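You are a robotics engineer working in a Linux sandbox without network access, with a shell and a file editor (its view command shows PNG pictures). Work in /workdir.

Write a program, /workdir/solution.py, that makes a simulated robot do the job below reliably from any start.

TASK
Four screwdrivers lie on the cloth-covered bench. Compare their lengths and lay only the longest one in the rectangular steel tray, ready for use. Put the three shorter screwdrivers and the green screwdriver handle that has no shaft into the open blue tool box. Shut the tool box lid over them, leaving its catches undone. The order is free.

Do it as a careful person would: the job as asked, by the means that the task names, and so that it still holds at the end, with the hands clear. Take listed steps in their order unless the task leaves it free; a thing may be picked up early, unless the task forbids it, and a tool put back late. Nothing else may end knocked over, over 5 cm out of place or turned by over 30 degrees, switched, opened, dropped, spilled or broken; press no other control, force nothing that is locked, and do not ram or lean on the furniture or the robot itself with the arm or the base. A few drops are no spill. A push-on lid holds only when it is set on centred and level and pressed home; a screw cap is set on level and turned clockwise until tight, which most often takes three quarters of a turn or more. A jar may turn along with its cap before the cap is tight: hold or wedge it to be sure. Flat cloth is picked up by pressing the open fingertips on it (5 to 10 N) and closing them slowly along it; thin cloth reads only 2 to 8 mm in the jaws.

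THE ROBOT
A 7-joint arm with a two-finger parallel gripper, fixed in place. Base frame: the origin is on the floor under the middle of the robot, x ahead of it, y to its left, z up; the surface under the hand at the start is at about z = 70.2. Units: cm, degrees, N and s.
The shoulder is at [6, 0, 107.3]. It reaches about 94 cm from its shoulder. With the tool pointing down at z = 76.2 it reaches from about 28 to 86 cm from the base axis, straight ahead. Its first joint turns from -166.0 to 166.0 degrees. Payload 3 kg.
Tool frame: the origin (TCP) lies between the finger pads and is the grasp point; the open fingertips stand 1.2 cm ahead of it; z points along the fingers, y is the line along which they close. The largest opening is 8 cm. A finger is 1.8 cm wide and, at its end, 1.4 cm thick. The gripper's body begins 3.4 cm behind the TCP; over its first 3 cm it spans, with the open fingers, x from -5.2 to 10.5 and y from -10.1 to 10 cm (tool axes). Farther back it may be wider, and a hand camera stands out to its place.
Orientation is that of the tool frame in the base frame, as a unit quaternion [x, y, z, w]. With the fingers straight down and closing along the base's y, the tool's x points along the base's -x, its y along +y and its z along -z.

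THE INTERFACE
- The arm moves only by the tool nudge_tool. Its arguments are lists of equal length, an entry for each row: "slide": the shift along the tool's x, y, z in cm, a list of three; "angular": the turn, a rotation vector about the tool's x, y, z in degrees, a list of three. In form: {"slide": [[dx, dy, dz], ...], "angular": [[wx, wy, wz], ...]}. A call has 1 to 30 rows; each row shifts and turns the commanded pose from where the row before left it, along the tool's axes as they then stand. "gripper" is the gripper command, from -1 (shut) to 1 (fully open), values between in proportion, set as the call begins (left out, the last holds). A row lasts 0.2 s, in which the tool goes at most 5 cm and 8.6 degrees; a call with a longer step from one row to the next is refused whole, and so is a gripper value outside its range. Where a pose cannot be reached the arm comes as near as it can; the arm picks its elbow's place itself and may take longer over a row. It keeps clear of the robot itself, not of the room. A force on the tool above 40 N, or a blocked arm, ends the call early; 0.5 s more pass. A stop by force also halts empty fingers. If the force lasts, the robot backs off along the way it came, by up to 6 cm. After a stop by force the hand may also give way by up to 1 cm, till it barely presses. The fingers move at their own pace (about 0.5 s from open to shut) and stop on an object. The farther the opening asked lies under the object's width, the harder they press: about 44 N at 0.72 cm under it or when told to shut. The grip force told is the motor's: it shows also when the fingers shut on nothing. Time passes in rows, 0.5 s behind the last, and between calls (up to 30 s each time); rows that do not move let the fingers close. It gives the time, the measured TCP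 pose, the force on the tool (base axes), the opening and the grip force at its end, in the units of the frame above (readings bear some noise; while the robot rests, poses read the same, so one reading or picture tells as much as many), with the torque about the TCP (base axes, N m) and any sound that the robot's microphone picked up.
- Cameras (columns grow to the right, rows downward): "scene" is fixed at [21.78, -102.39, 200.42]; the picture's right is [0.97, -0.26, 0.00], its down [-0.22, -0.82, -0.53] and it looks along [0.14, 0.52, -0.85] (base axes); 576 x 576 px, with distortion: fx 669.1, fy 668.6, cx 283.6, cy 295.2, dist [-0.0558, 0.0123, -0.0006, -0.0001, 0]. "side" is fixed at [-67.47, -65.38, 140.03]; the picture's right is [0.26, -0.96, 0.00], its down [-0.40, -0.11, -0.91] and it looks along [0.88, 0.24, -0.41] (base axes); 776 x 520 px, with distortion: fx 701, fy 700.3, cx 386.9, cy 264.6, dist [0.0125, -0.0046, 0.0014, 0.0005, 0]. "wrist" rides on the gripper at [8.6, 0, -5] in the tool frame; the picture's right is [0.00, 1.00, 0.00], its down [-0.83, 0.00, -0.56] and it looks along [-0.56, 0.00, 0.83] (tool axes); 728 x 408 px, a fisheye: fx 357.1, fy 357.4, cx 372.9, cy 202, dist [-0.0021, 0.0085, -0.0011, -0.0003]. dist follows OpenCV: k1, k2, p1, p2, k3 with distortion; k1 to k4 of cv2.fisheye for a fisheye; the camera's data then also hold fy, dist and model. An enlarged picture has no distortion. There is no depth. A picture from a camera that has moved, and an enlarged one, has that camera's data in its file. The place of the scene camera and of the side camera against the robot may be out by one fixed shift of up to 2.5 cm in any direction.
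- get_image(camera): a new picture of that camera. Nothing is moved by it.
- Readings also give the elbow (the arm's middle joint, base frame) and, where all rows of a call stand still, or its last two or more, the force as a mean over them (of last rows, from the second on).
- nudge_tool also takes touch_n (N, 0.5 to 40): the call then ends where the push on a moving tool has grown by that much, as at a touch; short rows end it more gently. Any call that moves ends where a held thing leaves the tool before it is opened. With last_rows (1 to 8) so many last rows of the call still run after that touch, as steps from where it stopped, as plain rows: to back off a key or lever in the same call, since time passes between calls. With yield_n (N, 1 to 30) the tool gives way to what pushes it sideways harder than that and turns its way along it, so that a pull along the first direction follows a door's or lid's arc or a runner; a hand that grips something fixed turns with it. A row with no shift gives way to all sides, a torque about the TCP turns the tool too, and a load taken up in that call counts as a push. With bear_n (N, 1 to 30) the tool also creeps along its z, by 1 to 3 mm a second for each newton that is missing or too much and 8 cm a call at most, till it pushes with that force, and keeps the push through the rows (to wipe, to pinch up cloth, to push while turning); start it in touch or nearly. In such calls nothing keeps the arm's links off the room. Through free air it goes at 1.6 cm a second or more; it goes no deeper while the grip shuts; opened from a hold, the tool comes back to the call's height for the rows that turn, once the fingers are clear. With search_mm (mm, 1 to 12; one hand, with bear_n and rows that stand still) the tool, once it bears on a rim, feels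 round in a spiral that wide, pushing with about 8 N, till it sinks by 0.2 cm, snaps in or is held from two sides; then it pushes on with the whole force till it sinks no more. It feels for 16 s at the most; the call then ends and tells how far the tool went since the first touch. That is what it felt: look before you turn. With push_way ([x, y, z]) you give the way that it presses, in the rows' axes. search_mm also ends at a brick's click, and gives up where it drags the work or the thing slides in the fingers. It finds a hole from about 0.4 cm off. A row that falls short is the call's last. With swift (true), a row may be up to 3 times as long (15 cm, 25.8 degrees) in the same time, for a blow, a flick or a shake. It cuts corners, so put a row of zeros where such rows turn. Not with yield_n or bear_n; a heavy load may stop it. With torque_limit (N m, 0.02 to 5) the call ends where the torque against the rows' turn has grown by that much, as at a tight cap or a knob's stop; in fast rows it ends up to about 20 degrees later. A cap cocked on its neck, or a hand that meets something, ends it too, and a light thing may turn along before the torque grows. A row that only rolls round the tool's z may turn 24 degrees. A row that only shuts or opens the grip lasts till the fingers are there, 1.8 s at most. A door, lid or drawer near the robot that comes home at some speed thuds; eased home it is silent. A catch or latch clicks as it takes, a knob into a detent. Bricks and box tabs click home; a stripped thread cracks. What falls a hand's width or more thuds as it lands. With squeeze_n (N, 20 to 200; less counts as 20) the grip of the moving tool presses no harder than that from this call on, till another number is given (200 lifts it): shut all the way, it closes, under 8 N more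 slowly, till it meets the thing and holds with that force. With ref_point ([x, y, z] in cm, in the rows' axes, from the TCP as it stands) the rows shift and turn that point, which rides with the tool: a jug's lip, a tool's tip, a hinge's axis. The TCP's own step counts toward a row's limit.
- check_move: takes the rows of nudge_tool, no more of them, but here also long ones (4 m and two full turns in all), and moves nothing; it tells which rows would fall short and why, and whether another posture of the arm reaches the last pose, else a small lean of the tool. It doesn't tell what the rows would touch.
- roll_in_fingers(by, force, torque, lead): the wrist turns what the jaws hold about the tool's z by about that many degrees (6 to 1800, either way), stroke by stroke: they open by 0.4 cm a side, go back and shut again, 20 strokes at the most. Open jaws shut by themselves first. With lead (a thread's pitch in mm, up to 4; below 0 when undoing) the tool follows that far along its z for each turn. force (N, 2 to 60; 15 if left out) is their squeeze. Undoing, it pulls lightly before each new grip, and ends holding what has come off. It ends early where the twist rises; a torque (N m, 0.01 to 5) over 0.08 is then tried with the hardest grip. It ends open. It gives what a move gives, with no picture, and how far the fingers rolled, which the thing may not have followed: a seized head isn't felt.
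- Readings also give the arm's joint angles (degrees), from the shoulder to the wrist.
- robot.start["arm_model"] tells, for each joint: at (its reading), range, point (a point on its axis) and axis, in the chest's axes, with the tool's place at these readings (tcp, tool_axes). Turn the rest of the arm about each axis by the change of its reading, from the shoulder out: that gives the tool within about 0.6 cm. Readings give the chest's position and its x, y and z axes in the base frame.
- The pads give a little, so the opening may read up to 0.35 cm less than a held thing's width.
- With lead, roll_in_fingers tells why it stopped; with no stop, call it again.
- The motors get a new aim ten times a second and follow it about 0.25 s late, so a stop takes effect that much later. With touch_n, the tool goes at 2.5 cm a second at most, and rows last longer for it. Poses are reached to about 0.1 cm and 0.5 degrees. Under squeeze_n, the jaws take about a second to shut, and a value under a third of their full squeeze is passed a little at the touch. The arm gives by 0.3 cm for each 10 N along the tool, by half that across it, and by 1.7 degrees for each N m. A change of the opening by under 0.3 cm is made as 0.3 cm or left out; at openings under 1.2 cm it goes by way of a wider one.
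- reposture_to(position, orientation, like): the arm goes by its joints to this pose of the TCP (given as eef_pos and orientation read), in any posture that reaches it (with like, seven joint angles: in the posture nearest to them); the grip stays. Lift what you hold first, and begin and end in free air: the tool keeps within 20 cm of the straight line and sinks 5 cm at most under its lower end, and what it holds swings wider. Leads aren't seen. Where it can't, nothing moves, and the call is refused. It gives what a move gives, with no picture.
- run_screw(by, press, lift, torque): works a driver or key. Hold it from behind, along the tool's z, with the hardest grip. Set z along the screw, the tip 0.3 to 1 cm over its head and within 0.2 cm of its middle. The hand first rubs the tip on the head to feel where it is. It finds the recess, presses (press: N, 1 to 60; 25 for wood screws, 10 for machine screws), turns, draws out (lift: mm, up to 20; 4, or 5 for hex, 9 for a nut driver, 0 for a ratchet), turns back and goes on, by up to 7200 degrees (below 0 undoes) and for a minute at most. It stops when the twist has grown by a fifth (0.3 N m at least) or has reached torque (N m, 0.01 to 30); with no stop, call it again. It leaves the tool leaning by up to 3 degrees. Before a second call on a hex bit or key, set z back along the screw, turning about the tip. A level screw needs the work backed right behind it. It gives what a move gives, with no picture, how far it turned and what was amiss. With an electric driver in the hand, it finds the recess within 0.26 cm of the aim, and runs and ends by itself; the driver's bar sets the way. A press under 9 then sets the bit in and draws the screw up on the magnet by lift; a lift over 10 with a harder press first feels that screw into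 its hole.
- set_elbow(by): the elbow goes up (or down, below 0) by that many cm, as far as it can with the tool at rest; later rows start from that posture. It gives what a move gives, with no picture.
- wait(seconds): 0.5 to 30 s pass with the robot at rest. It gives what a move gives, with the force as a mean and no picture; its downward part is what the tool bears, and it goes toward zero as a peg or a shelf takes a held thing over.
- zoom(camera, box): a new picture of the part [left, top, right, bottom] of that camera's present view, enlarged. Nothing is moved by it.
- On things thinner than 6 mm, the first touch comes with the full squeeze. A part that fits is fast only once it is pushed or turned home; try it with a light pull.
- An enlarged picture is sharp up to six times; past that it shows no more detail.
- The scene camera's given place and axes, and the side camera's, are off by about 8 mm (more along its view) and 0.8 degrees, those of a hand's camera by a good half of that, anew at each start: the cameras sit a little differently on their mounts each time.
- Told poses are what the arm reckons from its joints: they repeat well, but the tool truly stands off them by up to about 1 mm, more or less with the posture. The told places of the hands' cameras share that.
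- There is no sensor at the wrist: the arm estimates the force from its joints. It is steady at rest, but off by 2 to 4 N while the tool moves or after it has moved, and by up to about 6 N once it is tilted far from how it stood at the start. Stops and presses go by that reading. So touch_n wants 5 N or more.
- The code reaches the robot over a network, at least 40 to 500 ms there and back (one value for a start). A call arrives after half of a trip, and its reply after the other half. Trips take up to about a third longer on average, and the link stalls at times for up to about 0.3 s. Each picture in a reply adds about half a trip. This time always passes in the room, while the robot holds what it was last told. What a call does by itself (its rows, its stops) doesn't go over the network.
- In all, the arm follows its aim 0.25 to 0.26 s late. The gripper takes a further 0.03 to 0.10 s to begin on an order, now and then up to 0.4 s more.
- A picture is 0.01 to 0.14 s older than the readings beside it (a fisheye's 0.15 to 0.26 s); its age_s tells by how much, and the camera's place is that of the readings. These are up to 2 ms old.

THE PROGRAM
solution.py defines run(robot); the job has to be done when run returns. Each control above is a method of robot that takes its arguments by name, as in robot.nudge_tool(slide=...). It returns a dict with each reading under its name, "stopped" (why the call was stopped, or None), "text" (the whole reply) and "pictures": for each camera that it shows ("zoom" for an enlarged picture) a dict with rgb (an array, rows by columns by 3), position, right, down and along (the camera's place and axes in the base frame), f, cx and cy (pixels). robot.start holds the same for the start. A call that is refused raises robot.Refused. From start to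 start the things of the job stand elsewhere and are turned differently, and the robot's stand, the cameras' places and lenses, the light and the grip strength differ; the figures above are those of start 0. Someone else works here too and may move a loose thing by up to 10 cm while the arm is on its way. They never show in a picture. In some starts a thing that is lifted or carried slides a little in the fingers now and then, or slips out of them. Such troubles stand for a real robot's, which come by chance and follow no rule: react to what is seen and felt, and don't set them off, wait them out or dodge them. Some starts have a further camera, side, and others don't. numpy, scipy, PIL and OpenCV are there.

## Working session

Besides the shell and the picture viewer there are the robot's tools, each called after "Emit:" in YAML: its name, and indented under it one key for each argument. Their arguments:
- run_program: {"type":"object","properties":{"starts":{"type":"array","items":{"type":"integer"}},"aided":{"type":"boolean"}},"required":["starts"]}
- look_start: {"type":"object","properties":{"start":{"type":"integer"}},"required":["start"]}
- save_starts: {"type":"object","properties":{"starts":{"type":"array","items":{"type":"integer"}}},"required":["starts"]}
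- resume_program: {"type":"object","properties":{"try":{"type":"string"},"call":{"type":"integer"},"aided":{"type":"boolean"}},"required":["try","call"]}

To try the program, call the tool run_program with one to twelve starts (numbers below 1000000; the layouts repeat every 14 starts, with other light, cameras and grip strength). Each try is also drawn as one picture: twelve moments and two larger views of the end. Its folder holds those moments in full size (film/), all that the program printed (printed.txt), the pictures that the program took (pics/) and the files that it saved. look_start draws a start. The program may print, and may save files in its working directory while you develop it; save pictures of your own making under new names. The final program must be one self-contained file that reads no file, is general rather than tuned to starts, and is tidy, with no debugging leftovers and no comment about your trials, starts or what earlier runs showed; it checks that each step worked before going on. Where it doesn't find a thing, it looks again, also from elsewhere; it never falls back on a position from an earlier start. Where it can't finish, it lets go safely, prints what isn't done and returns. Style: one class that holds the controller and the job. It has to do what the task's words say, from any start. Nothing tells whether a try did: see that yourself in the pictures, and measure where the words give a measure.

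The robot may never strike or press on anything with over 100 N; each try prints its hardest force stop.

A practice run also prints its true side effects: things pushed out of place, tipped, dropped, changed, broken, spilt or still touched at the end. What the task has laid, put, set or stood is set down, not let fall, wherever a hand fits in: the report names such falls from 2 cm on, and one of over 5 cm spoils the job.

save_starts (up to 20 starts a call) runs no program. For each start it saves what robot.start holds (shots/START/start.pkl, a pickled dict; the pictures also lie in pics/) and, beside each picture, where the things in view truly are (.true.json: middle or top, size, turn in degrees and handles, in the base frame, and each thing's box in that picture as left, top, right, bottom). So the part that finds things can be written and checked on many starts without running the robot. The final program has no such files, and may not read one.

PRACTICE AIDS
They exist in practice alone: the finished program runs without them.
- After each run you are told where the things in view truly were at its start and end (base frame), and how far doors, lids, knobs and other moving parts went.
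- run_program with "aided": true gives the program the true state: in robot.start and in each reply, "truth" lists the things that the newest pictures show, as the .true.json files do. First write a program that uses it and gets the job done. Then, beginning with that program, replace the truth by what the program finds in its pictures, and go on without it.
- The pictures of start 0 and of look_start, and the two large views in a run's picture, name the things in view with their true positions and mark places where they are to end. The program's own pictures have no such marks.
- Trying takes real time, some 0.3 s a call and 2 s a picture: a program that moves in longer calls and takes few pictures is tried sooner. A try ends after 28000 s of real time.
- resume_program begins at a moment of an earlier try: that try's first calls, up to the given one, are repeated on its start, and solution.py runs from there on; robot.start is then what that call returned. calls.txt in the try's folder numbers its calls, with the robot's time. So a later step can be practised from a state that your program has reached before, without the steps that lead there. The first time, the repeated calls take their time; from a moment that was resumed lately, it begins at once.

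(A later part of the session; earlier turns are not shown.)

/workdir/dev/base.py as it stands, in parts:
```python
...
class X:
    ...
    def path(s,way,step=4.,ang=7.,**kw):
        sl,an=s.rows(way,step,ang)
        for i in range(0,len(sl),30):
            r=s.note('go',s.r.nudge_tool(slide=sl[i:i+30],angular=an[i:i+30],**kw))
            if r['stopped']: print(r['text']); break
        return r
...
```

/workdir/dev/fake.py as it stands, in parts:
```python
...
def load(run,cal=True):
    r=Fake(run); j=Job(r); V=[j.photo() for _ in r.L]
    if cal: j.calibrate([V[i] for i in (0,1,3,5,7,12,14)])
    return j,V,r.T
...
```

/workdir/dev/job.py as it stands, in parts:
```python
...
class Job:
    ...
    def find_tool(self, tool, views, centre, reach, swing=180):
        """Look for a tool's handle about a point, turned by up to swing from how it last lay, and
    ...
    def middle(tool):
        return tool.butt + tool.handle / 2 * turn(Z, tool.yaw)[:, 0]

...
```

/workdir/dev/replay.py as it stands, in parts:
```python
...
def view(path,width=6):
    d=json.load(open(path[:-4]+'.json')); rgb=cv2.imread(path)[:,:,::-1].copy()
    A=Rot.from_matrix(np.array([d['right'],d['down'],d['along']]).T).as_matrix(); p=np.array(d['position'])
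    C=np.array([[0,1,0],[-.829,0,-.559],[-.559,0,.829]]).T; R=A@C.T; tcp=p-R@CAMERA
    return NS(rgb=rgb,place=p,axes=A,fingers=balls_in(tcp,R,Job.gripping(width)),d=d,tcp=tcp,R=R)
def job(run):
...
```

```bash
cd /workdir; cat dev/parts/5_plan.py
```

```text
    # ---- The arm and what is in its way ----

    def forward(self, joints):
        """The TCP, the tool's axes, and a point and the direction of each joint's axis."""
        axes, shift = np.broadcast_to(np.eye(3), (*joints.shape[:-1], 3, 3)), 0
        points, lines = [], []
        for point, line, angle in zip(self.joint_points, self.joint_axes, np.moveaxis(joints - self.rest, -1, 0)):
            points.append(axes @ point + shift)
            lines.append(axes @ line)
            axes = axes @ turn(line, angle)
            shift = points[-1] - axes @ point
        return axes @ self.rest_tcp + shift, axes @ self.rest_axes, np.stack(points, -2), np.stack(lines, -2)

    def inverse(self, tcp, axes, swivel):
        """Joint angles for tool poses with the third joint at swivel, and the cost of missing
        the pose or of nearing a joint's limit."""
        bearing = np.degrees(np.arctan2(tcp[..., 1] - self.shoulder[1], tcp[..., 0] - self.shoulder[0]))
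        spin = (bearing - np.degrees(np.arctan2(-axes[..., 0, 1], axes[..., 1, 1])) + 225) % 360 - 225
        joints = np.stack(np.broadcast_arrays(bearing - .6 * swivel, 30., swivel, 90., 0., 55., spin), -1)
        low, high = np.maximum(self.low + 2, [-180] * 3 + [30] + [-360] * 3), self.high - 2
        free = [0, 1, 3, 4, 5, 6]
        for _ in range(9):
            at, facing, points, lines = self.forward(joints)
            error = np.concatenate([tcp - at, 10 * np.cross(facing, axes, axis=-2).sum(-1)], -1)
            slopes = np.concatenate([np.cross(lines, at[..., None, :] - points), 20 * lines], -1)[..., free, :]
            change = np.linalg.solve(slopes @ slopes.swapaxes(-1, -2) + np.eye(6), slopes @ error[..., None])[..., 0]
            joints[..., free] += np.degrees(change) / np.maximum(np.abs(change).max(-1, keepdims=True) / .45, 1)
            joints = np.clip(joints, low, high)
        at, facing = self.forward(joints)[:2]
        miss = np.linalg.norm(tcp - at, axis=-1) + 14 * np.linalg.norm(facing - axes, axis=(-1, -2))
        tight = over(10 - np.minimum(joints - low, high - joints)) ** 2
        return joints, 150 * over(miss, .03) + .04 * tight.sum(-1) + (swivel / 40) ** 2

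    @staticmethod
    def gripping(opening, grip=None):
        """Balls for the fingers and for what they hold, in the tool frame."""
        finger = FINGER + np.multiply.outer(opening, [[0, .5, 0, 0]])
        parts = [finger, finger * [1, -1, 1, 1]] + ([grip.load] if grip else [])
        shape = np.broadcast_shapes(*(part.shape[:-2] for part in parts))
        return np.concatenate([np.broadcast_to(part, shape + part.shape[-2:]) for part in parts], -2)

    @staticmethod
    def tool_balls(tool):
        """Balls for a tool, with x along it from the butt."""
        handle = np.linspace(tool.radius, tool.handle - tool.radius, 5)
        shaft = np.linspace(tool.handle + 1, max(tool.length, tool.handle + 4.3) - .3, 5 * tool.shaft)
        return np.array([(x, 0, 0, tool.radius) for x in handle] + [(x, 0, 0, .35) for x in shaft])

    def body(self, joints, tip):
        """Balls for the forearm, the hand and then the given ones at its tip, in the base frame."""
        tcp, axes, points, lines = self.forward(joints)
        forearm = balls_in(points[..., 4, :], np.stack([-lines[..., 4, :], lines[..., 5, :], 0 * tcp], -1),
                           np.insert(FOREARM, 2, 0, axis=1))
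        return np.concatenate([forearm, balls_in(tcp, axes, HAND), balls_in(tcp, axes, tip)], -2)

    def gaps(self, balls):
        """How far balls are from all that stands on or about the bench."""
        cells = np.moveaxis(balls[..., :3] - MAP_CORNER, -1, 0)
        return ndimage.map_coordinates(self.field, cells, order=1, mode='nearest') - balls[..., 3]

    def crowding(self, balls, room=1.):
        """The cost of an arm, as body gives it, coming close to things; more room may be asked."""
        gaps = self.gaps(balls)
        arm = len(FOREARM) + len(HAND)
        gaps[..., :arm] = np.minimum(gaps, balls[..., 2] - balls[..., 3] - self.bench)[..., :arm]
        wanted = np.full(gaps.shape[-1], 1.7)
        wanted[:len(FOREARM)], wanted[arm:arm + 2 * len(FINGER)] = 2.8, .9
        lack = over(room * wanted - gaps) ** 2
        return .4 * lack.sum(-1) + 3 * lack.max(-1) + 100 * over(-gaps.min(-1))

    def lid_blocks(self, angle):
        """The lid's shell and its carrying handle, as (centre, axes, half sizes, rounding)."""
        hinge, axes = self.lid_frame(self.box.place, self.box.yaw, angle)
        return [(hinge + axes @ [0, -9, 1.2], axes, [*LID_HALF, 1.2], .3),
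                (hinge + axes @ [0, -9, 3.2], axes, [*LID_HALF - .3, 2], 1.5),
                (hinge + axes @ [0, -9, 7.3], axes, [7, 1, 2.1], .8)]

    def blocks(self, tools, lid=True):
        """The tray's and the box's walls, the catches, the lid and these tools as blocks."""
        blocks = self.lid_blocks(self.box.lid) if lid else []
        for holder in (self.tray, self.box):
            axes, straight = turn(Z, holder.yaw), holder.outer - holder.corner
            for side in turn(Z, np.arange(0, 360, 45)):
                outward = np.rint(side[:2, 0])
                centre = np.append(outward * straight + side[:2, 0] * (holder.corner - .2), holder.rim / 2)
                half = [.2, .41 * holder.corner + straight[outward == 0].sum(), holder.rim / 2]
                blocks.append((holder.place + axes @ centre, axes @ side, half, 0))
        axes = turn(Z, self.box.yaw)
        blocks += [(self.box.place + axes @ [x, -11.5, 6.6], axes, [2.2, 2.8, .9], 0) for x in (-10, 10)]
        for tool in [tool for tool in tools if tool.butt is not None]:
            axes, length = turn(Z, tool.yaw), self.tool_balls(tool)[-1, 0] + .3
            blocks += [(tool.butt + axes[:, 0] * span / 2, axes, [span / 2, radius, radius], radius)
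                       for span, radius in ((tool.handle, tool.radius), (length, .35))]
        return blocks

    @staticmethod
    def with_blocks(field, blocks):
        """A map of distances with these blocks drawn in."""
        field = field.copy()
        for centre, axes, half, rounding in blocks:
            reach = np.abs(axes) @ half + 11
            first, last = (np.clip(centre - MAP_CORNER + sign * reach, 0, MAP_SHAPE).astype(int) for sign in (-1, 1))
            window = tuple(map(slice, first, last))
            cells = np.moveaxis(np.mgrid[window], 0, -1) + MAP_CORNER
            field[window] = np.minimum(field[window], block_gap((cells - centre) @ axes, half, rounding))
        return field

    def map_clutter(self):
        """Distances to all but the things of the job. A surface is solid down to the bench, or a
        slab if there was a view under it. The wall and its ledge stand right behind the box."""
        known = self.with_blocks(np.full(MAP_SHAPE, 20, np.float32), self.blocks(self.tools))
        cells = np.moveaxis(np.indices(MAP_SHAPE), 0, -1) + MAP_CORNER
        inside = (self.margin(self.box, cells) > 0) | (self.margin(self.tray, cells) > 1.5) & (cells[..., 2] < self.bench + 8)
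        surface = self.surface & (known > 2) & ~inside
        labels, _ = ndimage.label(surface, np.ones((3, 3, 3)))
        surface &= (np.bincount(labels.ravel()) >= 15)[labels]
        under = np.maximum.accumulate(surface[..., ::-1], axis=2)[..., ::-1]
        slab = ndimage.maximum_filter1d(surface, 5, origin=-2)
        overhang = np.maximum.accumulate(self.seen_through, axis=2) | (cells[..., 2] < self.bench + 4)
        solid = surface | (slab | under & ~overhang) & ~self.seen_through & (known > 2)
        wall = max(centre[0] + np.abs(axes[0]) @ half for centre, axes, half, _ in self.blocks([]))
        self.clutter = self.with_blocks(ndimage.distance_transform_edt(~solid).astype(np.float32) - .6, [
            (np.array([wall + 10, 0, 100]), np.eye(3), [10, 150, 60], 0),
            (np.array([wall + 10, 0, 150]), np.eye(3), [21, 150, 31], 0),
            (self.shoulder - [2, 0, 15], np.eye(3), [12, 11, 30], 8)])

    def update_field(self, without=None, lid=True):
        self.field = self.with_blocks(self.clutter, self.blocks([t for t in self.tools if t is not without], lid))

    # ---- Planning ----

    def optimise(self, cost, rounds, size=120, **bounds):
        """Differential evolution. cost takes arrays of trial values by name and gives their
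        costs and the plans that they stand for; the best plan is returned."""
        low, high = np.array(list(bounds.values()), float).T

        def rate(trials):
            return cost(SimpleNamespace(**dict(zip(bounds, np.moveaxis(low + trials * (high - low), -1, 0)))))

        pool = self.random.random((12 * size, len(bounds)))
        costs = rate(pool)[0]
        keep = np.argsort(costs)[:size]
        pool, costs = pool[keep], costs[keep]
        for _ in range(rounds):
            leaders = pool[np.argsort(costs)[self.random.integers(size // 5, size=size)]]
            first, second = pool[self.random.integers(size, size=(2, size))]
            stride = self.random.uniform(.3, .9, (size, 1))
            trials = np.clip(pool + stride * (leaders - pool + first - second), 0, 1)
            trials = np.where(self.random.random(pool.shape) < .8, trials, pool)
            rates = rate(trials)[0]
            pool[rates < costs], costs = trials[rates < costs], np.minimum(rates, costs)
        best, plan = rate(pool[costs.argmin()])
        return SimpleNamespace(cost=float(best), **plan)

    def make_grip(self, tool, flip, along, depth, pitch):
        """A grip across the handle, so far from the butt and so deep along the fingers, with the
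        camera toward the tip or (flip) the butt. It holds the hand's pose in the tool's frame."""
        axes = aim(180 * flip, pitch)
        tcp = along[..., None] * X - depth[..., None] * axes[..., 2]
        back = axes.swapaxes(-1, -2)
        load = balls_in(-apply(back, tcp), back, self.tool_balls(tool))
        near = np.linalg.norm(load[..., None, :3] - HAND[:, :3], axis=-1) - load[..., 3:] - HAND[:, 3]
        cost = 30 * over(.5 - near.min((-1, -2))) + 8 * over(depth, .45) ** 2 + (pitch / 35) ** 2
        return SimpleNamespace(tool=tool, flip=flip, along=along, tcp=tcp, axes=axes, load=load, cost=cost)

    def stance(self, grip, butt, axes, swivel, floor, opening):
        """The arm with its hand on a tool that lies so, and the cost of that and of the last
        stretch of the way there."""
        tcp, hand = butt + apply(axes, grip.tcp), axes @ grip.axes
        joints, cost = self.inverse(tcp, hand, swivel)
        dip = np.abs(hand[..., 2, :])
        lowest = tcp[..., 2] - dip @ [.9, 1.4, 1.2] - dip[..., 1] * opening / 2
        cost = cost + 100 * over(floor + .15 - lowest) + 30 * over(floor + .45 - lowest) ** 2
        near = tcp + 3 * axes[..., 2]
        return SimpleNamespace(tcp=tcp, axes=hand, near=near, joints=joints, swivel=swivel, butt=butt,
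                               tool_axes=axes, opening=opening, cost=cost)

    def rate_pick(self, grip, roll, skew, left, right, swivel):
        """The stance for a pick, rolled about the handle and skew to it, with that much play to
        its left and right. The fingers square the tool up as they shut."""
        tool, slant = grip.tool, np.radians(np.abs(skew))
        axes = turn(Z, tool.yaw + skew) @ turn(X, roll)
        butt = tool.butt + grip.along[..., None] * (turn(Z, tool.yaw)[:, 0] - axes[..., 0])
        butt = butt + (left - right)[..., None] / 2 * axes[..., 1]
        opening = 2 * tool.radius / np.cos(slant) + 1.8 * np.tan(slant) + left + right
        pick = self.stance(grip, butt, axes, swivel, tool.butt[2] - tool.rise, opening)
        balls = self.body(pick.joints, self.gripping(opening, grip))
        pick.gap = self.gaps(balls[..., :-len(self.tool_balls(tool)), :]).min(-1)
        pick.cost += self.crowding(balls) + (roll / 12) ** 2 + np.abs(skew) * tool.length / 50 + (skew / 15) ** 2
        balls[..., :3] += (pick.near - pick.tcp)[..., None, :]
        pick.cost += .5 * self.crowding(balls) + 12 * ((.8 - left) ** 2 + (.8 - right) ** 2)
        pick.choice = roll, skew, left, right, swivel
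        return pick

    def rate_put(self, grip, trial, slot):
        tool, holder = grip.tool, grip.tool.home
        outline = self.tool_balls(tool)
        ends = np.array([0, outline[-1, 0] + outline[-1, 3]])
        axes = turn(Z, trial.yaw + 180 * grip.flip) @ turn(Y, trial.slope) @ turn(X, trial.roll)
        fall = trial.drop + ends[1] / 2 * np.abs(axes[..., 2, 0])
        spot = np.stack([trial.x, trial.y, holder.floor + tool.rise + fall], -1)
        butt = holder.place + spot @ turn(Z, holder.yaw).T - ends[1] / 2 * axes[..., 0]
        put = self.stance(grip, butt, axes, trial.swivel, self.bench + holder.floor, 2 * tool.radius + .8)
        tips = (butt[..., None, :] + ends[:, None] * axes[..., None, :, 0] - holder.place) @ turn(Z, holder.yaw)
        spare = holder.inner - np.abs(tips[..., :2])
        put.cost += 100 * over(.3 - spare.min((-1, -2))) + .7 * (over(2.6 - spare) ** 2).sum((-1, -2))
        put.cost += 5 * fall + 4 * over(fall, 1.5) + 100 * over(fall, 4.2) + (trial.roll / 12) ** 2
        put.cost += .25 * (trial.x - slot) ** 2
        balls = self.body(put.joints, self.gripping(put.opening, grip))
        put.cost += self.crowding(balls)
        for height in range(0, int(holder.rim), 4):
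            lift = put.near - put.tcp + height * Z
            put.cost += .3 * self.crowding(balls + np.insert(lift, 3, 0, axis=-1)[..., None, :])
        put.fall = fall
        return put

    def plan_transfer(self, tool, slot, grip=None):
        """The grip, the pick and the set-down of a tool; only the set-down if the grip is given."""
        def cost(trial):
            plan = dict(grip=grip or self.make_grip(tool, flip, trial.along, trial.depth, trial.pitch))
            plan['put'] = self.rate_put(plan['grip'], trial, slot)
            if not grip:
                plan['pick'] = self.rate_pick(plan['grip'], trial.pick_roll, trial.skew, trial.left,
                                              trial.right, trial.pick_swivel)
            return sum(part.cost for part in plan.values()), plan

        bounds = dict(x=(-10, 10), y=(-3, 3), slope=(-30, 30), roll=(-25, 25), drop=(0, 4), swivel=(-70, 70))
        if not grip:
            bounds.update(along=tool.grip, depth=(-.2, .9), pitch=(-20, 45), pick_roll=(-25, 25),
                          skew=(-35, 35), left=(.2, .9), right=(.2, .9), pick_swivel=(-70, 70))
        plans = []
        for yaw in (-90, 90):
            for flip in (grip.flip,) if grip else (0, 1):
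                plans.append(self.optimise(cost, 70, yaw=(yaw, yaw + 180), **bounds))
        self.dbg = [round(plan.cost, 1) for plan in plans]
        return min(plans, key=lambda plan: plan.cost)

    def plan_hover(self, grip, stance):
        """A pose over a stance with a free way down, from which the camera sees the handle."""
        ends = stance.butt + np.outer([-1.5, grip.tool.handle + 2.5], stance.tool_axes[:, 0])

        def cost(trial):
            offset = np.stack([trial.x, trial.y, trial.z], -1)
            way = stance.near + offset[..., None, :] * np.linspace(.25, 1, 4)[:, None]
            joints, strain = self.inverse(way, stance.axes, stance.swivel)
            balls = self.body(joints, self.gripping(stance.opening, grip))
            rays = (ends - way[..., -1:, :]) @ stance.axes - CAMERA
            off_axis = np.degrees(np.arctan2(-rays[..., 0], rays[..., 2])) - CAMERA_PITCH
            hidden = over(np.abs(off_axis + 2), 24) ** 2 + over(60 * np.abs(unit(rays)[..., 1]), 25) ** 2
            total = (strain + self.crowding(balls)).mean(-1) + .1 * self.crowding(balls[..., -1, :, :], 2)
            total += .05 * hidden.sum(-1) + .03 * ((offset - 9 * Z) ** 2).sum(-1)
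            return total, dict(tcp=way[..., -1, :], joints=joints[..., -1, :])

        return self.optimise(cost, 15, 30, x=(-14, 14), y=(-14, 14), z=(2, 16))

    def plan_look(self, point, distance, bearing):
        """Joint angles for a clear view down on a point, from about that bearing."""
        def cost(trial):
            lean = turn(Z, trial.bearing) @ turn(Y, trial.lean)
            axes = lean @ aim(trial.spin, CAMERA_PITCH + 5)
            sight = point + np.linspace(8, distance, 12)[:, None] * lean[..., None, :, 2]
            joints, strain = self.inverse(sight[..., -1, :] - axes @ CAMERA, axes, trial.swivel)
            total = strain + self.crowding(self.body(joints, self.tip()), 2)
            total += 5 * over(2 - self.gaps(np.insert(sight, 3, 0, axis=-1))).sum(-1)
            total += .003 * np.abs(joints - self.state['joint angles']).sum(-1)
            return total + 20 * np.linalg.norm(lean[..., 2] - wanted, axis=-1) ** 2, dict(joints=joints)

        wanted = (turn(Z, bearing) @ turn(Y, 12))[:, 2]
        return self.optimise(cost, 25, 50, bearing=(0, 360), lean=(0, 50), spin=(0, 360), swivel=(-40, 40)).joints

    def plan_lid(self):
        """How to pinch one of the lid's keepers by its ends and lead it down. The keeper can swivel
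        between the fingers, so the hand need follow only a part of the lid's turn."""
        def arc(trial, count):
            share = np.linspace(0, 1, count)
            angles = self.box.lid + np.multiply.outer(trial.end - self.box.lid, share)
            pitch = np.stack([trial.first, trial.middle, trial.last], -1) @ [
                (1 - share) ** 2, 2 * share * (1 - share), share ** 2]
            hinge, lid = self.lid_frame(self.box.place, self.box.yaw, angles)
            axes = aim(self.box.yaw + facing, pitch)
            return hinge + lid @ (KEEPER * [side, 1, 1]) - .65 * axes[..., 2], axes, angles, lid

        def cost(trial):
            tcp, axes, angles, lid = arc(trial, 7)
            swivelled = np.degrees(np.arccos(np.clip((axes[..., 2] * lid[..., 1]).sum(-1), -1, 1)))
            order = [0, *range(7), 6]
            tcp, axes, angles = tcp[..., order, :], axes[..., order, :, :], angles[..., order]
            tcp[..., [0, -1], :] -= 5 * axes[..., 2][..., [0, -1], :]
            joints, strain = self.inverse(tcp, axes, trial.swivel[..., None])
            balls = self.body(joints, self.gripping(KEEPER_WIDTH + 2))
            arm = balls[..., :len(FOREARM) + len(HAND), :]
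            to_lid = np.min([block_gap((arm[..., :3] - centre[..., None, :]) @ turned, half, rounding)
                             for centre, turned, half, rounding in self.lid_blocks(angles)], 0) - arm[..., 3]
            each = strain + self.crowding(balls, 1.3) + 8 * over(1.5 - to_lid.min(-1)) ** 2
            total = each.mean(-1) + each.max(-1) + 1.2 * trial.end + 4 * over(swivelled.max(-1), 80)
            total += .008 * (over(swivelled[..., [0, -1]], 35) ** 2).sum(-1)
            total += .01 * np.ptp(joints, axis=-2).sum(-1)
            whole = arc(trial, 30) if trial.end.ndim == 0 else [None] * 3
            return total, dict(start=joints[..., 0, :], tcp=whole[0], axes=whole[1], end=trial.end)

        plans = []
        for side in (-1, 1):
            for facing in (-90, 90):
                plans.append(self.optimise(cost, 35, 40, first=(-70, 80), middle=(-70, 80), last=(-70, 80),
                                           end=(0, 50), swivel=(-50, 50)))
        self.dbg = [round(plan.cost, 1) for plan in plans]
        return min(plans, key=lambda plan: plan.cost)

    def plan_way(self, goal):
        """Joint angles to pass through on the way to a goal: straight there, or by way of poses
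        that are raised and drawn in over either end. A load is kept low."""
        ends = np.array([self.state['joint angles'], goal])
        tcp, axes = self.forward(ends)[:2]
        shifts = np.array([(up, back) for up in (0, 4, 8, 13, 19, 26, 34) for back in (0, 9, 20)])
        inward = unit((self.shoulder - tcp) * [1, 1, 0])
        spots = tcp[:, None] + shifts[:, :1] * Z + shifts[:, 1:] * inward[:, None]
        stops = self.inverse(spots, axes[:, None], ends[:, 2:3])[0]
        stops[:, 0] = ends

        def rate(first, second):
            joints = np.linspace(*np.broadcast_arrays(first, second), 20, axis=-2)
            balls = self.body(joints, self.tip())
            height = (balls[..., 2] - balls[..., 3]).min(-1) - self.bench
            each = self.crowding(balls, 2) + over(6 - height) ** 2 + over(joints[..., 3], 162)
            length = np.linalg.norm(np.diff(balls[..., -1, :3], axis=-2), axis=-1).sum(-1)
            total = each.max(-1) + each.mean(-1) + length * (.03 + .003 * bool(self.held) * height.mean(-1))
            return total, self.gaps(balls).min(-1)

        legs = rate(ends[0], stops[0]), rate(stops[0][:, None], stops[1]), rate(stops[1], ends[1])
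        total = legs[0][0][:, None] + legs[1][0] + legs[2][0]
        i, j = np.unravel_index(total.argmin(), total.shape)
        gaps = np.concatenate([legs[0][1][i], legs[1][1][i, j], legs[2][1][j]])
        self.dbg = shifts[i], shifts[j], total.min(), gaps.min()
        if gaps.min() < min(gaps[0] - .3, 0):
            raise RuntimeError('there is no free way')
        return [ends[0], stops[0, i], stops[1, j], ends[1]]
```

```bash
cd /workdir; cat dev/parts/6_move.py dev/parts/7_job.py
```

```text
    # ---- Moving ----

    @property
    def tcp(self):
        return np.array(self.state['eef_pos'])

    @property
    def axes(self):
        return Rotation.from_quat(self.state['orientation']).as_matrix()

    def tip(self):
        return self.gripping(self.state['gripper_width'], self.held)

    def command(self, control, **arguments):
        """Run one control and return why it stopped, if it did. A load that is gone is an error."""
        try:
            self.state = control(**arguments)
        except self.robot.Refused as refusal:
            raise RuntimeError(f'a move was refused ({refusal})') from None
        if self.held and self.state['gripper_width'] < self.held.tool.rise:
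            tool, self.held = self.held.tool, None
            tool.butt = np.append(self.tcp[:2], self.bench + tool.rise)
            raise RuntimeError('it slipped out of the fingers')
        return self.state['stopped']

    def set_fingers(self, opening, squeeze=200):
        self.command(self.robot.nudge_tool, slide=[[0, 0, 0]], angular=[[0, 0, 0]],
                     gripper=float(np.clip(opening / 4 - 1, -1, 1)), squeeze_n=squeeze)
        self.command(self.robot.wait, seconds=.5)
        return self.state['gripper_width']

    def travel(self, goal):
        """Go to joint angles through free air."""
        way = self.plan_way(goal)
        for first, second in zip(way, way[1:]):
            pieces = int(np.ceil(over(np.abs(second - first) / ([45] * 6 + [150]), .005).max()))
            for joints in np.linspace(first, second, pieces + 1)[1:]:
                tcp, axes = self.forward(joints)[:2]
                stopped = self.command(self.robot.reposture_to, position=tcp.tolist(), like=joints.tolist(),
                                       orientation=Rotation.from_matrix(axes).as_quat().tolist())
                if stopped:
                    raise RuntimeError(f'the arm was stopped on its way ({stopped})')

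    def glide(self, points, axes, touch, stride=1.5):
        """Move the TCP along straight lines till it's at the last point or feels a push of touch
        newtons. Returns how far it ends from that point."""
        at, facing = self.tcp, self.axes
        slides, turns = [], []
        for point, wanted in zip(points, np.broadcast_to(axes, (len(points), 3, 3))):
            twist = Rotation.from_matrix(facing.T @ wanted).as_rotvec(degrees=True)
            rows = int(max(np.linalg.norm(point - at) / stride, np.linalg.norm(twist) / 5)) + 1
            for _ in range(rows):
                slides.append(((point - at) @ facing / rows).tolist())
                turns.append((twist / rows).tolist())
                facing = facing @ Rotation.from_rotvec(twist / rows, degrees=True).as_matrix()
            at = point
        for first in range(0, len(slides), 30):
            if self.command(self.robot.nudge_tool, slide=slides[first:first + 30],
                            angular=turns[first:first + 30], touch_n=touch):
                break
        return np.linalg.norm(self.tcp - at)

    def lookout(self, bearing, radius, height, outward, spin=0):
        """A picture from high over the bench, with the camera turned outward from straight down."""
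        axes = aim(bearing + spin + 180, CAMERA_PITCH - outward)
        place = np.append(self.shoulder[:2], self.bench + height) + radius * turn(Z, bearing)[:, 0]
        self.travel(self.inverse(place - axes @ CAMERA, axes, 0.)[0])
        return self.photo()

    def look_at(self, point, distance, bearing):
        self.travel(self.plan_look(point, distance, bearing))
        return self.photo()

    def bearing(self, point):
        return np.degrees(np.arctan2(*(point - self.shoulder)[1::-1]))

    # ---- Looking about ----

    def sweep(self, bearings):
        """A near and a far row of pictures round the robot, and the middle and reach of what they show."""
        near = [self.lookout(bearing, 40, 48, 10) for bearing in bearings]
        far = [self.lookout(bearing, 47, 52, 36) for bearing in reversed(bearings)][::-1]
        sides = 90 * np.sin(np.radians([bearings[0] - 15, bearings[-1] + 5]))
        return near, far, np.array([54, sides.mean(), self.bench]), (42, np.ptp(sides) / 2)

    def survey(self):
        """Calibrate, map the room and find all things of the job."""
        self.set_fingers(0)
        spun = [self.lookout(-40, 34, 42, 10, 45), self.lookout(-40, 40, 38, 0, -50)]
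        for bearings in SWEEPS:
            near, far, centre, reach = self.sweep(bearings)
            self.calibrate(spun + near[1::2] + far[2::3])
            self.map_room([*zip(near, near[1:]), *zip(far, far[1:])])
            if self.find_box(near + far, centre + 10 * X, np.add(reach, 12)) and self.find_tray(near + far, centre, reach):
                break
        else:
            raise RuntimeError('the tool box or the tray is not to be seen')
        spots = [self.find_tool(tool, near + far, centre, reach) for tool in self.tools]
        for tool in self.tools:
            if tool.seen and tool.shaft:
                tool.length = self.measure(tool, near + far)
        self.map_clutter()
        for tool, spot in zip(self.tools, spots):
            if not tool.seen or tool.shaft and tool.length < 1.4 * tool.handle:
                self.seek(tool, spot)

    def inspect(self, tool, spot):
        """Look for a tool about a spot, from three sides."""
        self.update_field()
        views = [self.look_at(spot, 34, self.bearing(spot) + side) for side in (180, 60, -60)]
        found = self.find_tool(tool, views, spot, 16)
        if tool.seen and tool.shaft and self.support(found) == self.bench:
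            tool.length = max(tool.length, self.measure(tool, views))
        return tool.seen

    def seek(self, tool, spot):
        """Find a tool again: about a spot, in the box and the tray, then all over the bench."""
        if any(self.inspect(tool, place) for place in (spot, self.box.place, self.tray.place)):
            return
        for bearings in SWEEPS:
            near, far, centre, reach = self.sweep(bearings)
            if self.inspect(tool, self.find_tool(tool, near + far, centre, reach)):
                return
        raise LookupError(f'the {tool.colour} tool is not to be seen')

    def check_box(self):
        """Take the box's place and its lid's angle anew."""
        box = self.box
        self.update_field()
        views = [self.lookout(self.bearing(box.place) + side, 47, 50, 36) for side in (-16, 0, 16)]
        pose = self.fit_box(views, box.place + 14 * Z,
                            [(*box.place[:2], box.yaw, angle) for angle in (box.lid, 0, 50, 100)])
        if pose is None:
            raise RuntimeError('the tool box is not to be seen')
        box.place, box.yaw, box.lid = np.append(pose[:2], self.bench), *pose[2:]

    @staticmethod
    def middle(tool):
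        return tool.butt + tool.handle / 2 * turn(Z, tool.yaw)[:, 0]

    def at_home(self, tool):
        """Whether a tool was last seen lying wholly inside the tray or box that it belongs in."""
        span = [0, tool.length] if tool.home is self.tray else [tool.handle / 2]
        return tool.seen and self.margin(tool.home, tool.butt + np.outer(span, turn(Z, tool.yaw)[:, 0])).min() > .4

    # ---- The job ----

    def plan(self, tool):
        self.update_field(without=tool)
        plan = self.plan_transfer(tool, tool.slot, self.held)
        if plan.cost > COST_LIMIT:
            raise RuntimeError('the hand has no room')
        return plan

    def pick(self, tool):
        """Go over a tool, make sure of its place, and lift it. Returns the plan for it."""
        for _ in range(4):
            plan = self.plan(tool)
            hover = self.plan_hover(plan.grip, plan.pick)
            self.set_fingers(plan.pick.opening)
            self.travel(hover.joints)
            middle, yaw = self.middle(tool), tool.yaw
            self.find_tool(tool, [self.photo()], middle, 12)
            if not tool.seen:
                raise RuntimeError('it is not where it was')
            if np.linalg.norm(self.middle(tool) - middle) < 1.2 and abs((tool.yaw - yaw + 180) % 360 - 180) < 14:
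                break
        else:
            raise RuntimeError('its place is unsure')
        pick = self.rate_pick(plan.grip, *plan.pick.choice)
        tool.seen = False
        reached = self.glide([pick.near, pick.tcp], pick.axes, 9) < .4
        if reached and 2 * tool.rise - .6 < self.set_fingers(0) < 2 * tool.radius + .35:
            self.held = plan.grip
        else:
            self.set_fingers(pick.opening)
        self.glide([pick.near, hover.tcp], pick.axes, 20)
        if not self.held:
            raise RuntimeError('the fingers missed it')
        return plan

    def put(self, plan):
        """Set the held tool down as planned, and look how it lies."""
        tool, put = plan.grip.tool, plan.put
        hover = self.plan_hover(plan.grip, put)
        self.travel(hover.joints)
        self.photo()
        if self.glide([put.near, put.tcp], put.axes, 9) < 1.5:
            self.held = None
            self.set_fingers(put.opening)
        self.glide([put.near, hover.tcp], put.axes, 20)
        if self.held:
            raise RuntimeError('it met something on the way down')
        tool.butt, tool.yaw = put.butt, np.degrees(np.arctan2(*put.tool_axes[1::-1, 0]))
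        self.find_tool(tool, [self.photo()], self.middle(tool), 5, 36)

    def stow(self, tool):
        """Bring a tool to where it belongs, starting over after any mishap."""
        for _ in range(6):
            try:
                if not self.held and not tool.seen:
                    self.seek(tool, self.middle(tool))
                if self.at_home(tool):
                    return
                self.put(self.plan(tool) if self.held else self.pick(tool))
            except RuntimeError as trouble:
                print(f'The {tool.colour} tool: {trouble}.')
        if self.held:
            raise RuntimeError(f'the {tool.colour} tool could not be set down')

    def check_stowed(self):
        """Look into the tray and the box, and return the tools that aren't lying there."""
        self.update_field()
        for holder in (self.tray, self.box):
            views = [self.look_at(holder.place, 34, self.bearing(holder.place) + side) for side in (90, -90)]
            if holder is self.tray:
                self.find_tray(views, holder.place, 12)
            for tool in self.tools:
                if tool.home is holder:
                    self.find_tool(tool, views, self.middle(tool), 8, 48)
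        return [tool for tool in self.tools if not self.at_home(tool)]

    def shut_lid(self):
        """Pinch a keeper, lead the lid down and let go, till the lid is seen to be shut."""
        for _ in range(4):
            try:
                self.check_box()
                if self.box.lid < 4:
                    return True
                self.update_field(lid=False)
                plan = self.plan_lid()
                if plan.cost > COST_LIMIT:
                    raise RuntimeError('the hand has no room')
                self.update_field()
                self.set_fingers(KEEPER_WIDTH + 2)
                self.travel(plan.start)
                reached = self.glide(plan.tcp[:1], plan.axes[:1], 9) < .4
                if reached and abs(self.set_fingers(0, 20) - KEEPER_WIDTH) < .5:
                    self.glide(plan.tcp[1:], plan.axes[1:], 15)
                    self.box.lid = 0.
                self.set_fingers(KEEPER_WIDTH + 2)
                self.glide([self.tcp - 6 * self.axes[:, 2]], self.axes, 20)
            except RuntimeError as trouble:
                print(f'The lid: {trouble}.')
        return False

    def work(self):
        self.survey()
        longest = max((tool for tool in self.tools if tool.shaft), key=lambda tool: tool.length)
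        rest = sorted((tool for tool in self.tools if tool is not longest), key=lambda tool: tool.radius)
        longest.home = self.tray
        for tool, slot in zip(rest, SLOTS):
            tool.home, tool.slot = self.box, slot * np.sign(turn(Z, self.box.yaw)[1, 0])
        left = [longest, *rest]
        for _ in range(3):
            for tool in left:
                self.stow(tool)
            left = self.check_stowed()
            if not left:
                break
        else:
            raise RuntimeError('a tool does not lie where it belongs')
        if not self.shut_lid():
            raise RuntimeError('the lid would not shut')

    def run(self):
        try:
            self.work()
        except (RuntimeError, LookupError) as trouble:
            print(f'Not done: {trouble}.')


def run(robot):
    Job(robot).run()
```

```bash
cd /workdir; cat dev/trace.py dev/res.py dev/mk.sh dev/build.sh dev/ed.py dev/ev.py dev/pv.py dev/replay.py; ls; ls runs 2>/dev/null
```

```text
import time as _time
_NAMES={'yellow':'large screwdriver','brown':'thin screwdriver','red':'short screwdriver','green':'screwdriver handle','blue':'stubby screwdriver'}
def _r(x): return np.round(np.float64(x),2).tolist() if isinstance(x,(float,np.floating,np.ndarray)) else x
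def _f(*a): print(*[_r(x) for x in a])
def _ang(R): return np.array([np.degrees(np.arctan2(R[1,0],R[0,0])),np.degrees(np.arcsin(R[2,0])),np.degrees(np.arctan2(-R[2,1],-R[2,2]))]).round()
class _Spy:
    def __init__(s,r): s._r=r; s.start=r.start; s.Refused=r.Refused; s.n=0; s.T={}; s.busy=None
    def __getattr__(s,k):
        def g(**kw):
            s.n+=1; o=getattr(s._r,k)(**kw)
            names=[t['name'] for t in o.get('truth') or []]
            for t in o.get('truth') or []:
                if names.count(t['name'])>1 or t['name'] in ('nut','studded bracket','washer'): continue
                old=s.T.get(t['name']); s.T[t['name']]=t
                if old and 'centre' in t and t['name']!=s.busy and np.linalg.norm(np.subtract(old['centre'],t['centre']))>.25: _f('      T',s.n,t['name'],old['centre'],'->',t['centre'],t.get('yaw',t.get('now')),t.get('tilt',''))
            if o.get('stopped'): _f('   STOP',s.n,k,o['stopped'],o['eef_pos'],o['force'],o['gripper_width'])
            for line in o.get('text','').split('\n'):
                if 'sound' in line.lower() or 'heard' in line.lower(): _f('   SOUND',s.n,line)
            return o
        return g
import pickle as _pk,gzip as _gz
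class _Dev(Job):
    def _save(s):
        d={k:v for k,v in s.__dict__.items() if k not in ('robot','field','dbg')}
        big={k:d.pop(k) for k in ('surface','seen_through','clutter','lens')}
        if not hasattr(s,'_big'): s._big=1; big['clutter']=big['clutter'].astype(np.float16); _pk.dump(big,_gz.open('big.pkl.gz','wb',1))
        d.pop('_big',0); _pk.dump(d,open('state%03d.pkl'%s.robot.n,'wb'))
    def plan(s,*a): s._save(); return super().plan(*a)
    def shut_lid(s): s._save(); return super().shut_lid()
    def find_tool(s,tool,views,c,reach,*a):
        o=super().find_tool(tool,views,c,reach,*a); t=s.robot.T.get(_NAMES[tool.colour]); e=''
        if t:
            R=turn(Z,float(t['yaw'])); e=(((o-t['centre'])@R+[t['size'][0]/2-tool.handle/2,0,0]).round(1).tolist(),round((s.dbg[2]-t['yaw']+180)%360-180))
        _f('  find',s.robot.n,tool.colour,len(views),s.dbg[0],o[:2],s.dbg[2],e); return o
    def measure(s,tool,views):
        o=super().measure(tool,views); _f('  length',tool.colour,o); return o
    def find_tray(s,*a):
        o=super().find_tray(*a); _f('  tray',s.robot.n,*s.dbg); return o
    def fit_box(s,*a):
        o=super().fit_box(*a); _f('  box',s.robot.n,o,s.dbg[1] if o is not None else '',[(float(d[0]),float(d[2])) for d in s.dbg[0][:1]] if o is not None else ''); return o
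    def plan_transfer(s,tool,*a):
        p=super().plan_transfer(tool,*a); gq=s.gaps(s.body(p.put.joints,s.gripping(p.put.opening,p.grip)))
        _f('  plan',s.robot.n,tool.colour,s.dbg,'pick',*((np.array(p.pick.choice).round(1),_ang(p.pick.axes),p.pick.gap) if hasattr(p,'pick') else ()),'put',p.put.tcp.round(1),_ang(p.put.axes),'fall',p.put.fall,'gap',gq.min(),int(gq.argmin())); return p
    def plan_lid(s):
        p=super().plan_lid(); _f('  lidplan',s.robot.n,s.dbg,p.end,p.tcp[0],_ang(p.axes[0]),_ang(p.axes[-1])); return p
    def plan_way(s,g):
        o=super().plan_way(g)
        if s.dbg[3]<1.5: _f('  tight way',s.robot.n,*s.dbg)
        return o
    def glide(s,*a):
        o=super().glide(*a)
        if o>.25: _f('  glide short',s.robot.n,o,s.state['force'])
        return o
    def command(s,c,**k):
        s.robot.busy=s.held and _NAMES[s.held.tool.colour]
        return super().command(c,**k)
    def inhand(s,tag):
        t=s.held and s.robot.T.get(_NAMES[s.held.tool.colour])
        if t:
            g=s.held; A=s.axes@g.axes.T; c=(np.array(t['centre'])-(s.tcp-A@g.tcp))@A-[t['size'][0]/2,0,0]
            if not g.tool.shaft: c[0]=(c[0]+4.6)%9.2-4.6
            _f('  inhand',tag,s.robot.n,c.round(1),t.get('tilt'),s.state['gripper_width'])
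    def photo(s):
        o=super().photo(); s.inhand(''); return o
    def set_fingers(s,w,*a):
        o=super().set_fingers(w,*a)
        if w==0: _f('  shut',s.robot.n,o,s.state['grip_force'],s.state['force'])
        return o
def run(robot):
    t=_time.time(); j=_Dev(_Spy(robot)); j.run(); _f('cloth',j.cloth); _f('end',j.robot.n,j.state['t'],_time.time()-t,j.mount,j.bench)

def _resume(robot,run_dir,n):
    import gzip,pickle
    big=pickle.load(gzip.open(run_dir+'/big.pkl.gz')); big['clutter']=big['clutter'].astype(np.float32)
    j=_Dev.__new__(_Dev); j.__dict__.update(big); j.__dict__.update(pickle.load(open(run_dir+'/state%03d.pkl'%n,'rb')))
    j.robot=_Spy(robot); j.robot.n=CALL; j.state=robot.start; j._big=1
    for t in j.tools: t.__dict__.update(HANDLES[t.colour])
    for t in robot.start.get('truth') or []: j.robot.T[t['name']]=t
    j.update_field(); return j
cd /workdir && sh dev/build.sh && cat dev/job.py dev/trace.py > solution.py && python3 -c "import ast;ast.parse(open('solution.py').read())"
cd /workdir && cat dev/parts/*.py > dev/job.py
def sub(path,a,b):
    path='/workdir/dev/parts/'+[f for f in __import__('os').listdir('/workdir/dev/parts') if f.startswith(str(path))][0] if isinstance(path,int) else path
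    s=open(path).read(); assert s.count(a)==1,(path,a,s.count(a)); open(path,'w').write(s.replace(a,b))
import sys,glob,re,numpy as np
for pat in sys.argv[1:]:
  for run in sorted(glob.glob('/workdir/runs/'+pat+'*')):
    print('==',run.split('/')[-1]); last=''
    for l in open(run+'/printed.txt'):
        l=l.rstrip()
        m=re.match(r'\s+T \d+ (.*?) (\[.*?\]) -> (\[.*?\])',l)
        if m:
            d=np.linalg.norm(np.subtract(eval(m[2]),eval(m[3])))
            if d>1.7 and 'lid' not in m[1] or d>.5 and not re.search('screwdriver|tool ?box',m[1]): print(l[:130])
        elif 'STOP' in l: print(re.sub(r'; the commanded.*?\[',' [',l).replace('the force on the tool changed by as much as was asked','force')[:150])
        elif l.startswith('  inhand'):
            v=re.search(r'(\[.*?\]) (\S+) (\S+)',l); c=eval(v[1])
            if abs(c[2])>.25 or abs(c[1])>.3 or abs(c[0])>.7: print(l,'|',last)
        elif l.startswith('  shut'): last=l.strip()[:20]
        elif l.startswith('  find'):
            p=l.split(); s=float(p[4]); lim=dict(yellow=.7,brown=.82,red=.8,green=.5,blue=.55)[p[2]]
            e=re.search(r'\((\[.*?\]), (-?\d+)\)',l); bad=e and (np.abs(eval(e[1])[:2]).max()>.8 or abs(int(e[2]))>9 and (p[2]!='green' or abs(int(e[2]))<171))
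            inbox=float(p[5].strip('[,'))>69
            if s<(.48 if inbox else lim) or bad: print(l[:120])
        elif l.startswith('  plan'):
            c=min(eval(re.search(r'\[.*?\]',l)[0])); fall=float(re.search(r'fall (\S+)',l)[1])
            if c>20 or fall>1.4: print(l[:200])
        elif l.startswith('  lidplan'):
            if min(eval(re.search(r'\[.*?\]',l)[0]))>25: print(l[:200])
        elif l.startswith('  tight'):
            if float(l.split()[-1])<.6: print(l)
        elif not l.startswith(' ') and not l.startswith('cloth'): print(l[:150])
import sys,glob,cv2; sys.path.insert(0,'/workdir/dev')
from sheet import sheet
def pics(run):
    calls=[int(l.split()[0]) for l in open(run+'/calls.txt') if 'get_image' in l]
    fs=sorted(f for f in glob.glob(run+'/pics/*.png') if '/000_' not in f)
    return dict(zip(calls,fs))
if __name__=='__main__':
    run=glob.glob('/workdir/runs/'+sys.argv[1]+'*')[0]; P=pics(run)
    ims=[]
    for n in sys.argv[2].split(','):
        im=cv2.imread(P[int(n)]); cv2.putText(im,n,(5,22),0,.7,(0,255,255),2); ims.append(im)
    sheet(ims,'/workdir/dev/s.png',int(sys.argv[3]) if len(sys.argv)>3 else 2,int(sys.argv[4]) if len(sys.argv)>4 else 728)
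from fake import *
import json,re
from pv import pics
from types import SimpleNamespace as NS
def view(path,width=6):
    d=json.load(open(path[:-4]+'.json')); rgb=cv2.imread(path)[:,:,::-1].copy()
    A=Rot.from_matrix(np.array([d['right'],d['down'],d['along']]).T).as_matrix(); p=np.array(d['position'])
    C=np.array([[0,1,0],[-.829,0,-.559],[-.559,0,.829]]).T; R=A@C.T; tcp=p-R@CAMERA
    return NS(rgb=rgb,place=p,axes=A,fingers=balls_in(tcp,R,Job.gripping(width)),d=d,tcp=tcp,R=R)
def job(run):
    run=glob.glob('/workdir/runs/'+run+'*')[0]; n=int(run.split('start')[1])
    r=NS(start=pickle.load(open('/workdir/shots/%d/start.pkl'%(n%14),'rb'))); j=Job(r); P=pics(run)
    d=json.load(open(run+'/pics/000_wrist.json')); j.lens=dict(j.lens); j.lens.update({k:d[k] for k in ('f','fy','cx','cy','dist') if k in d})
    txt=open(run+'/printed.txt').read(); m=re.search(r'^end .*?(\[.*\]) ([\d.]+)',txt,re.M)
    if m: j.mount=np.array(eval(m[1]))
    m=re.search(r'^cloth (\[.*\])',txt,re.M)
    if m: j.cloth=np.array(eval(m[1]))
    return j,P,txt
dev
pics
runs
shots
solution.py
start0
002_start0
003_start0
004_start0
005_start0
006_start0
007_start28
007_start37
008_start43
008_start44
008_start45
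008_start47
008_start48
008_start49
008_start50
008_start51
008_start52
008_start54
009_start28
010_start56
010_start57
011_start57
012_start57
013_start57
014_start57
015_start58
015_start59
015_start60
015_start61
015_start62
015_start63
016_start60
```

```bash
cd /workdir; cat > /tmp/fp.py <<'E'
import sys; sys.path.insert(0,'/workdir/dev')
from replay import *
import gzip
for run in ['015_start58','015_start59','015_start61','015_start62','015_start63']:
    j,P,txt=job(run); d=glob.glob('/workdir/runs/'+run+'*')[0]
    st=sorted(glob.glob(d+'/state*.pkl')); s=pickle.load(open(st[-1],'rb'))
    j.box,j.tray,j.tools=s['box'],s['tray'],s['tools']
    # in-box finds
    f=[(int(l.split()[1]),l.split()[2]) for l in txt.split('\n') if l.startswith('  find') and l.split()[3]=='1' and float(l.split()[5].strip('[,'))>69]
    n,c=f[0]; v=view(P[n],3); out=[]
    for t in j.tools:
        if t.colour in ('yellow',c): continue
        b=t.butt.copy(); y=t.yaw
        j.find_tool(t,[v],j.middle(t),5,36); out.append((t.colour,round(float(j.dbg[0]),2)))
    print(run,n,c,out)
E
python3 /tmp/fp.py; grep -h "^  find" runs/015*/printed.txt | awk '{gsub(/[\[,]/,"",$6); if ($6>69) print $3,$4,$5}' | sort | awk '{k=$1" "$2; a[k]=a[k]" "$3} END{for(k in a) print k,a[k]}' | sort
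```

```text
015_start58 100 brown [('red', 0.07), ('green', 0.07), ('blue', 0.12)]
015_start59 112 brown [('red', 0.16), ('green', 0.0), ('blue', 0.05)]
015_start61 97 brown [('red', 0.12), ('green', 0.02), ('blue', 0.06)]
015_start62 110 brown [('red', 0.11), ('green', 0.0), ('blue', 0.22)]
015_start63 102 brown [('red', 0.18), ('green', 0.07), ('blue', 0.17)]
blue 1  0.76 0.77 0.8 0.86 0.89 0.92
blue 2  0.81 0.84 0.9 0.92 0.93 1.0
brown 1  0.48 0.49 0.5 0.53 0.66
brown 2  0.57 0.68 0.69 0.73 0.73 0.75
brown 3  0.73
green 1  0.46 0.53 0.56 0.85 0.85 0.87
green 2  0.69 0.74 0.75 0.79 0.79 0.83
red 1  0.89 0.92 0.95 1.0 1.04 1.13
red 2  1.04 1.07 1.1 1.11 1.14 1.15
```

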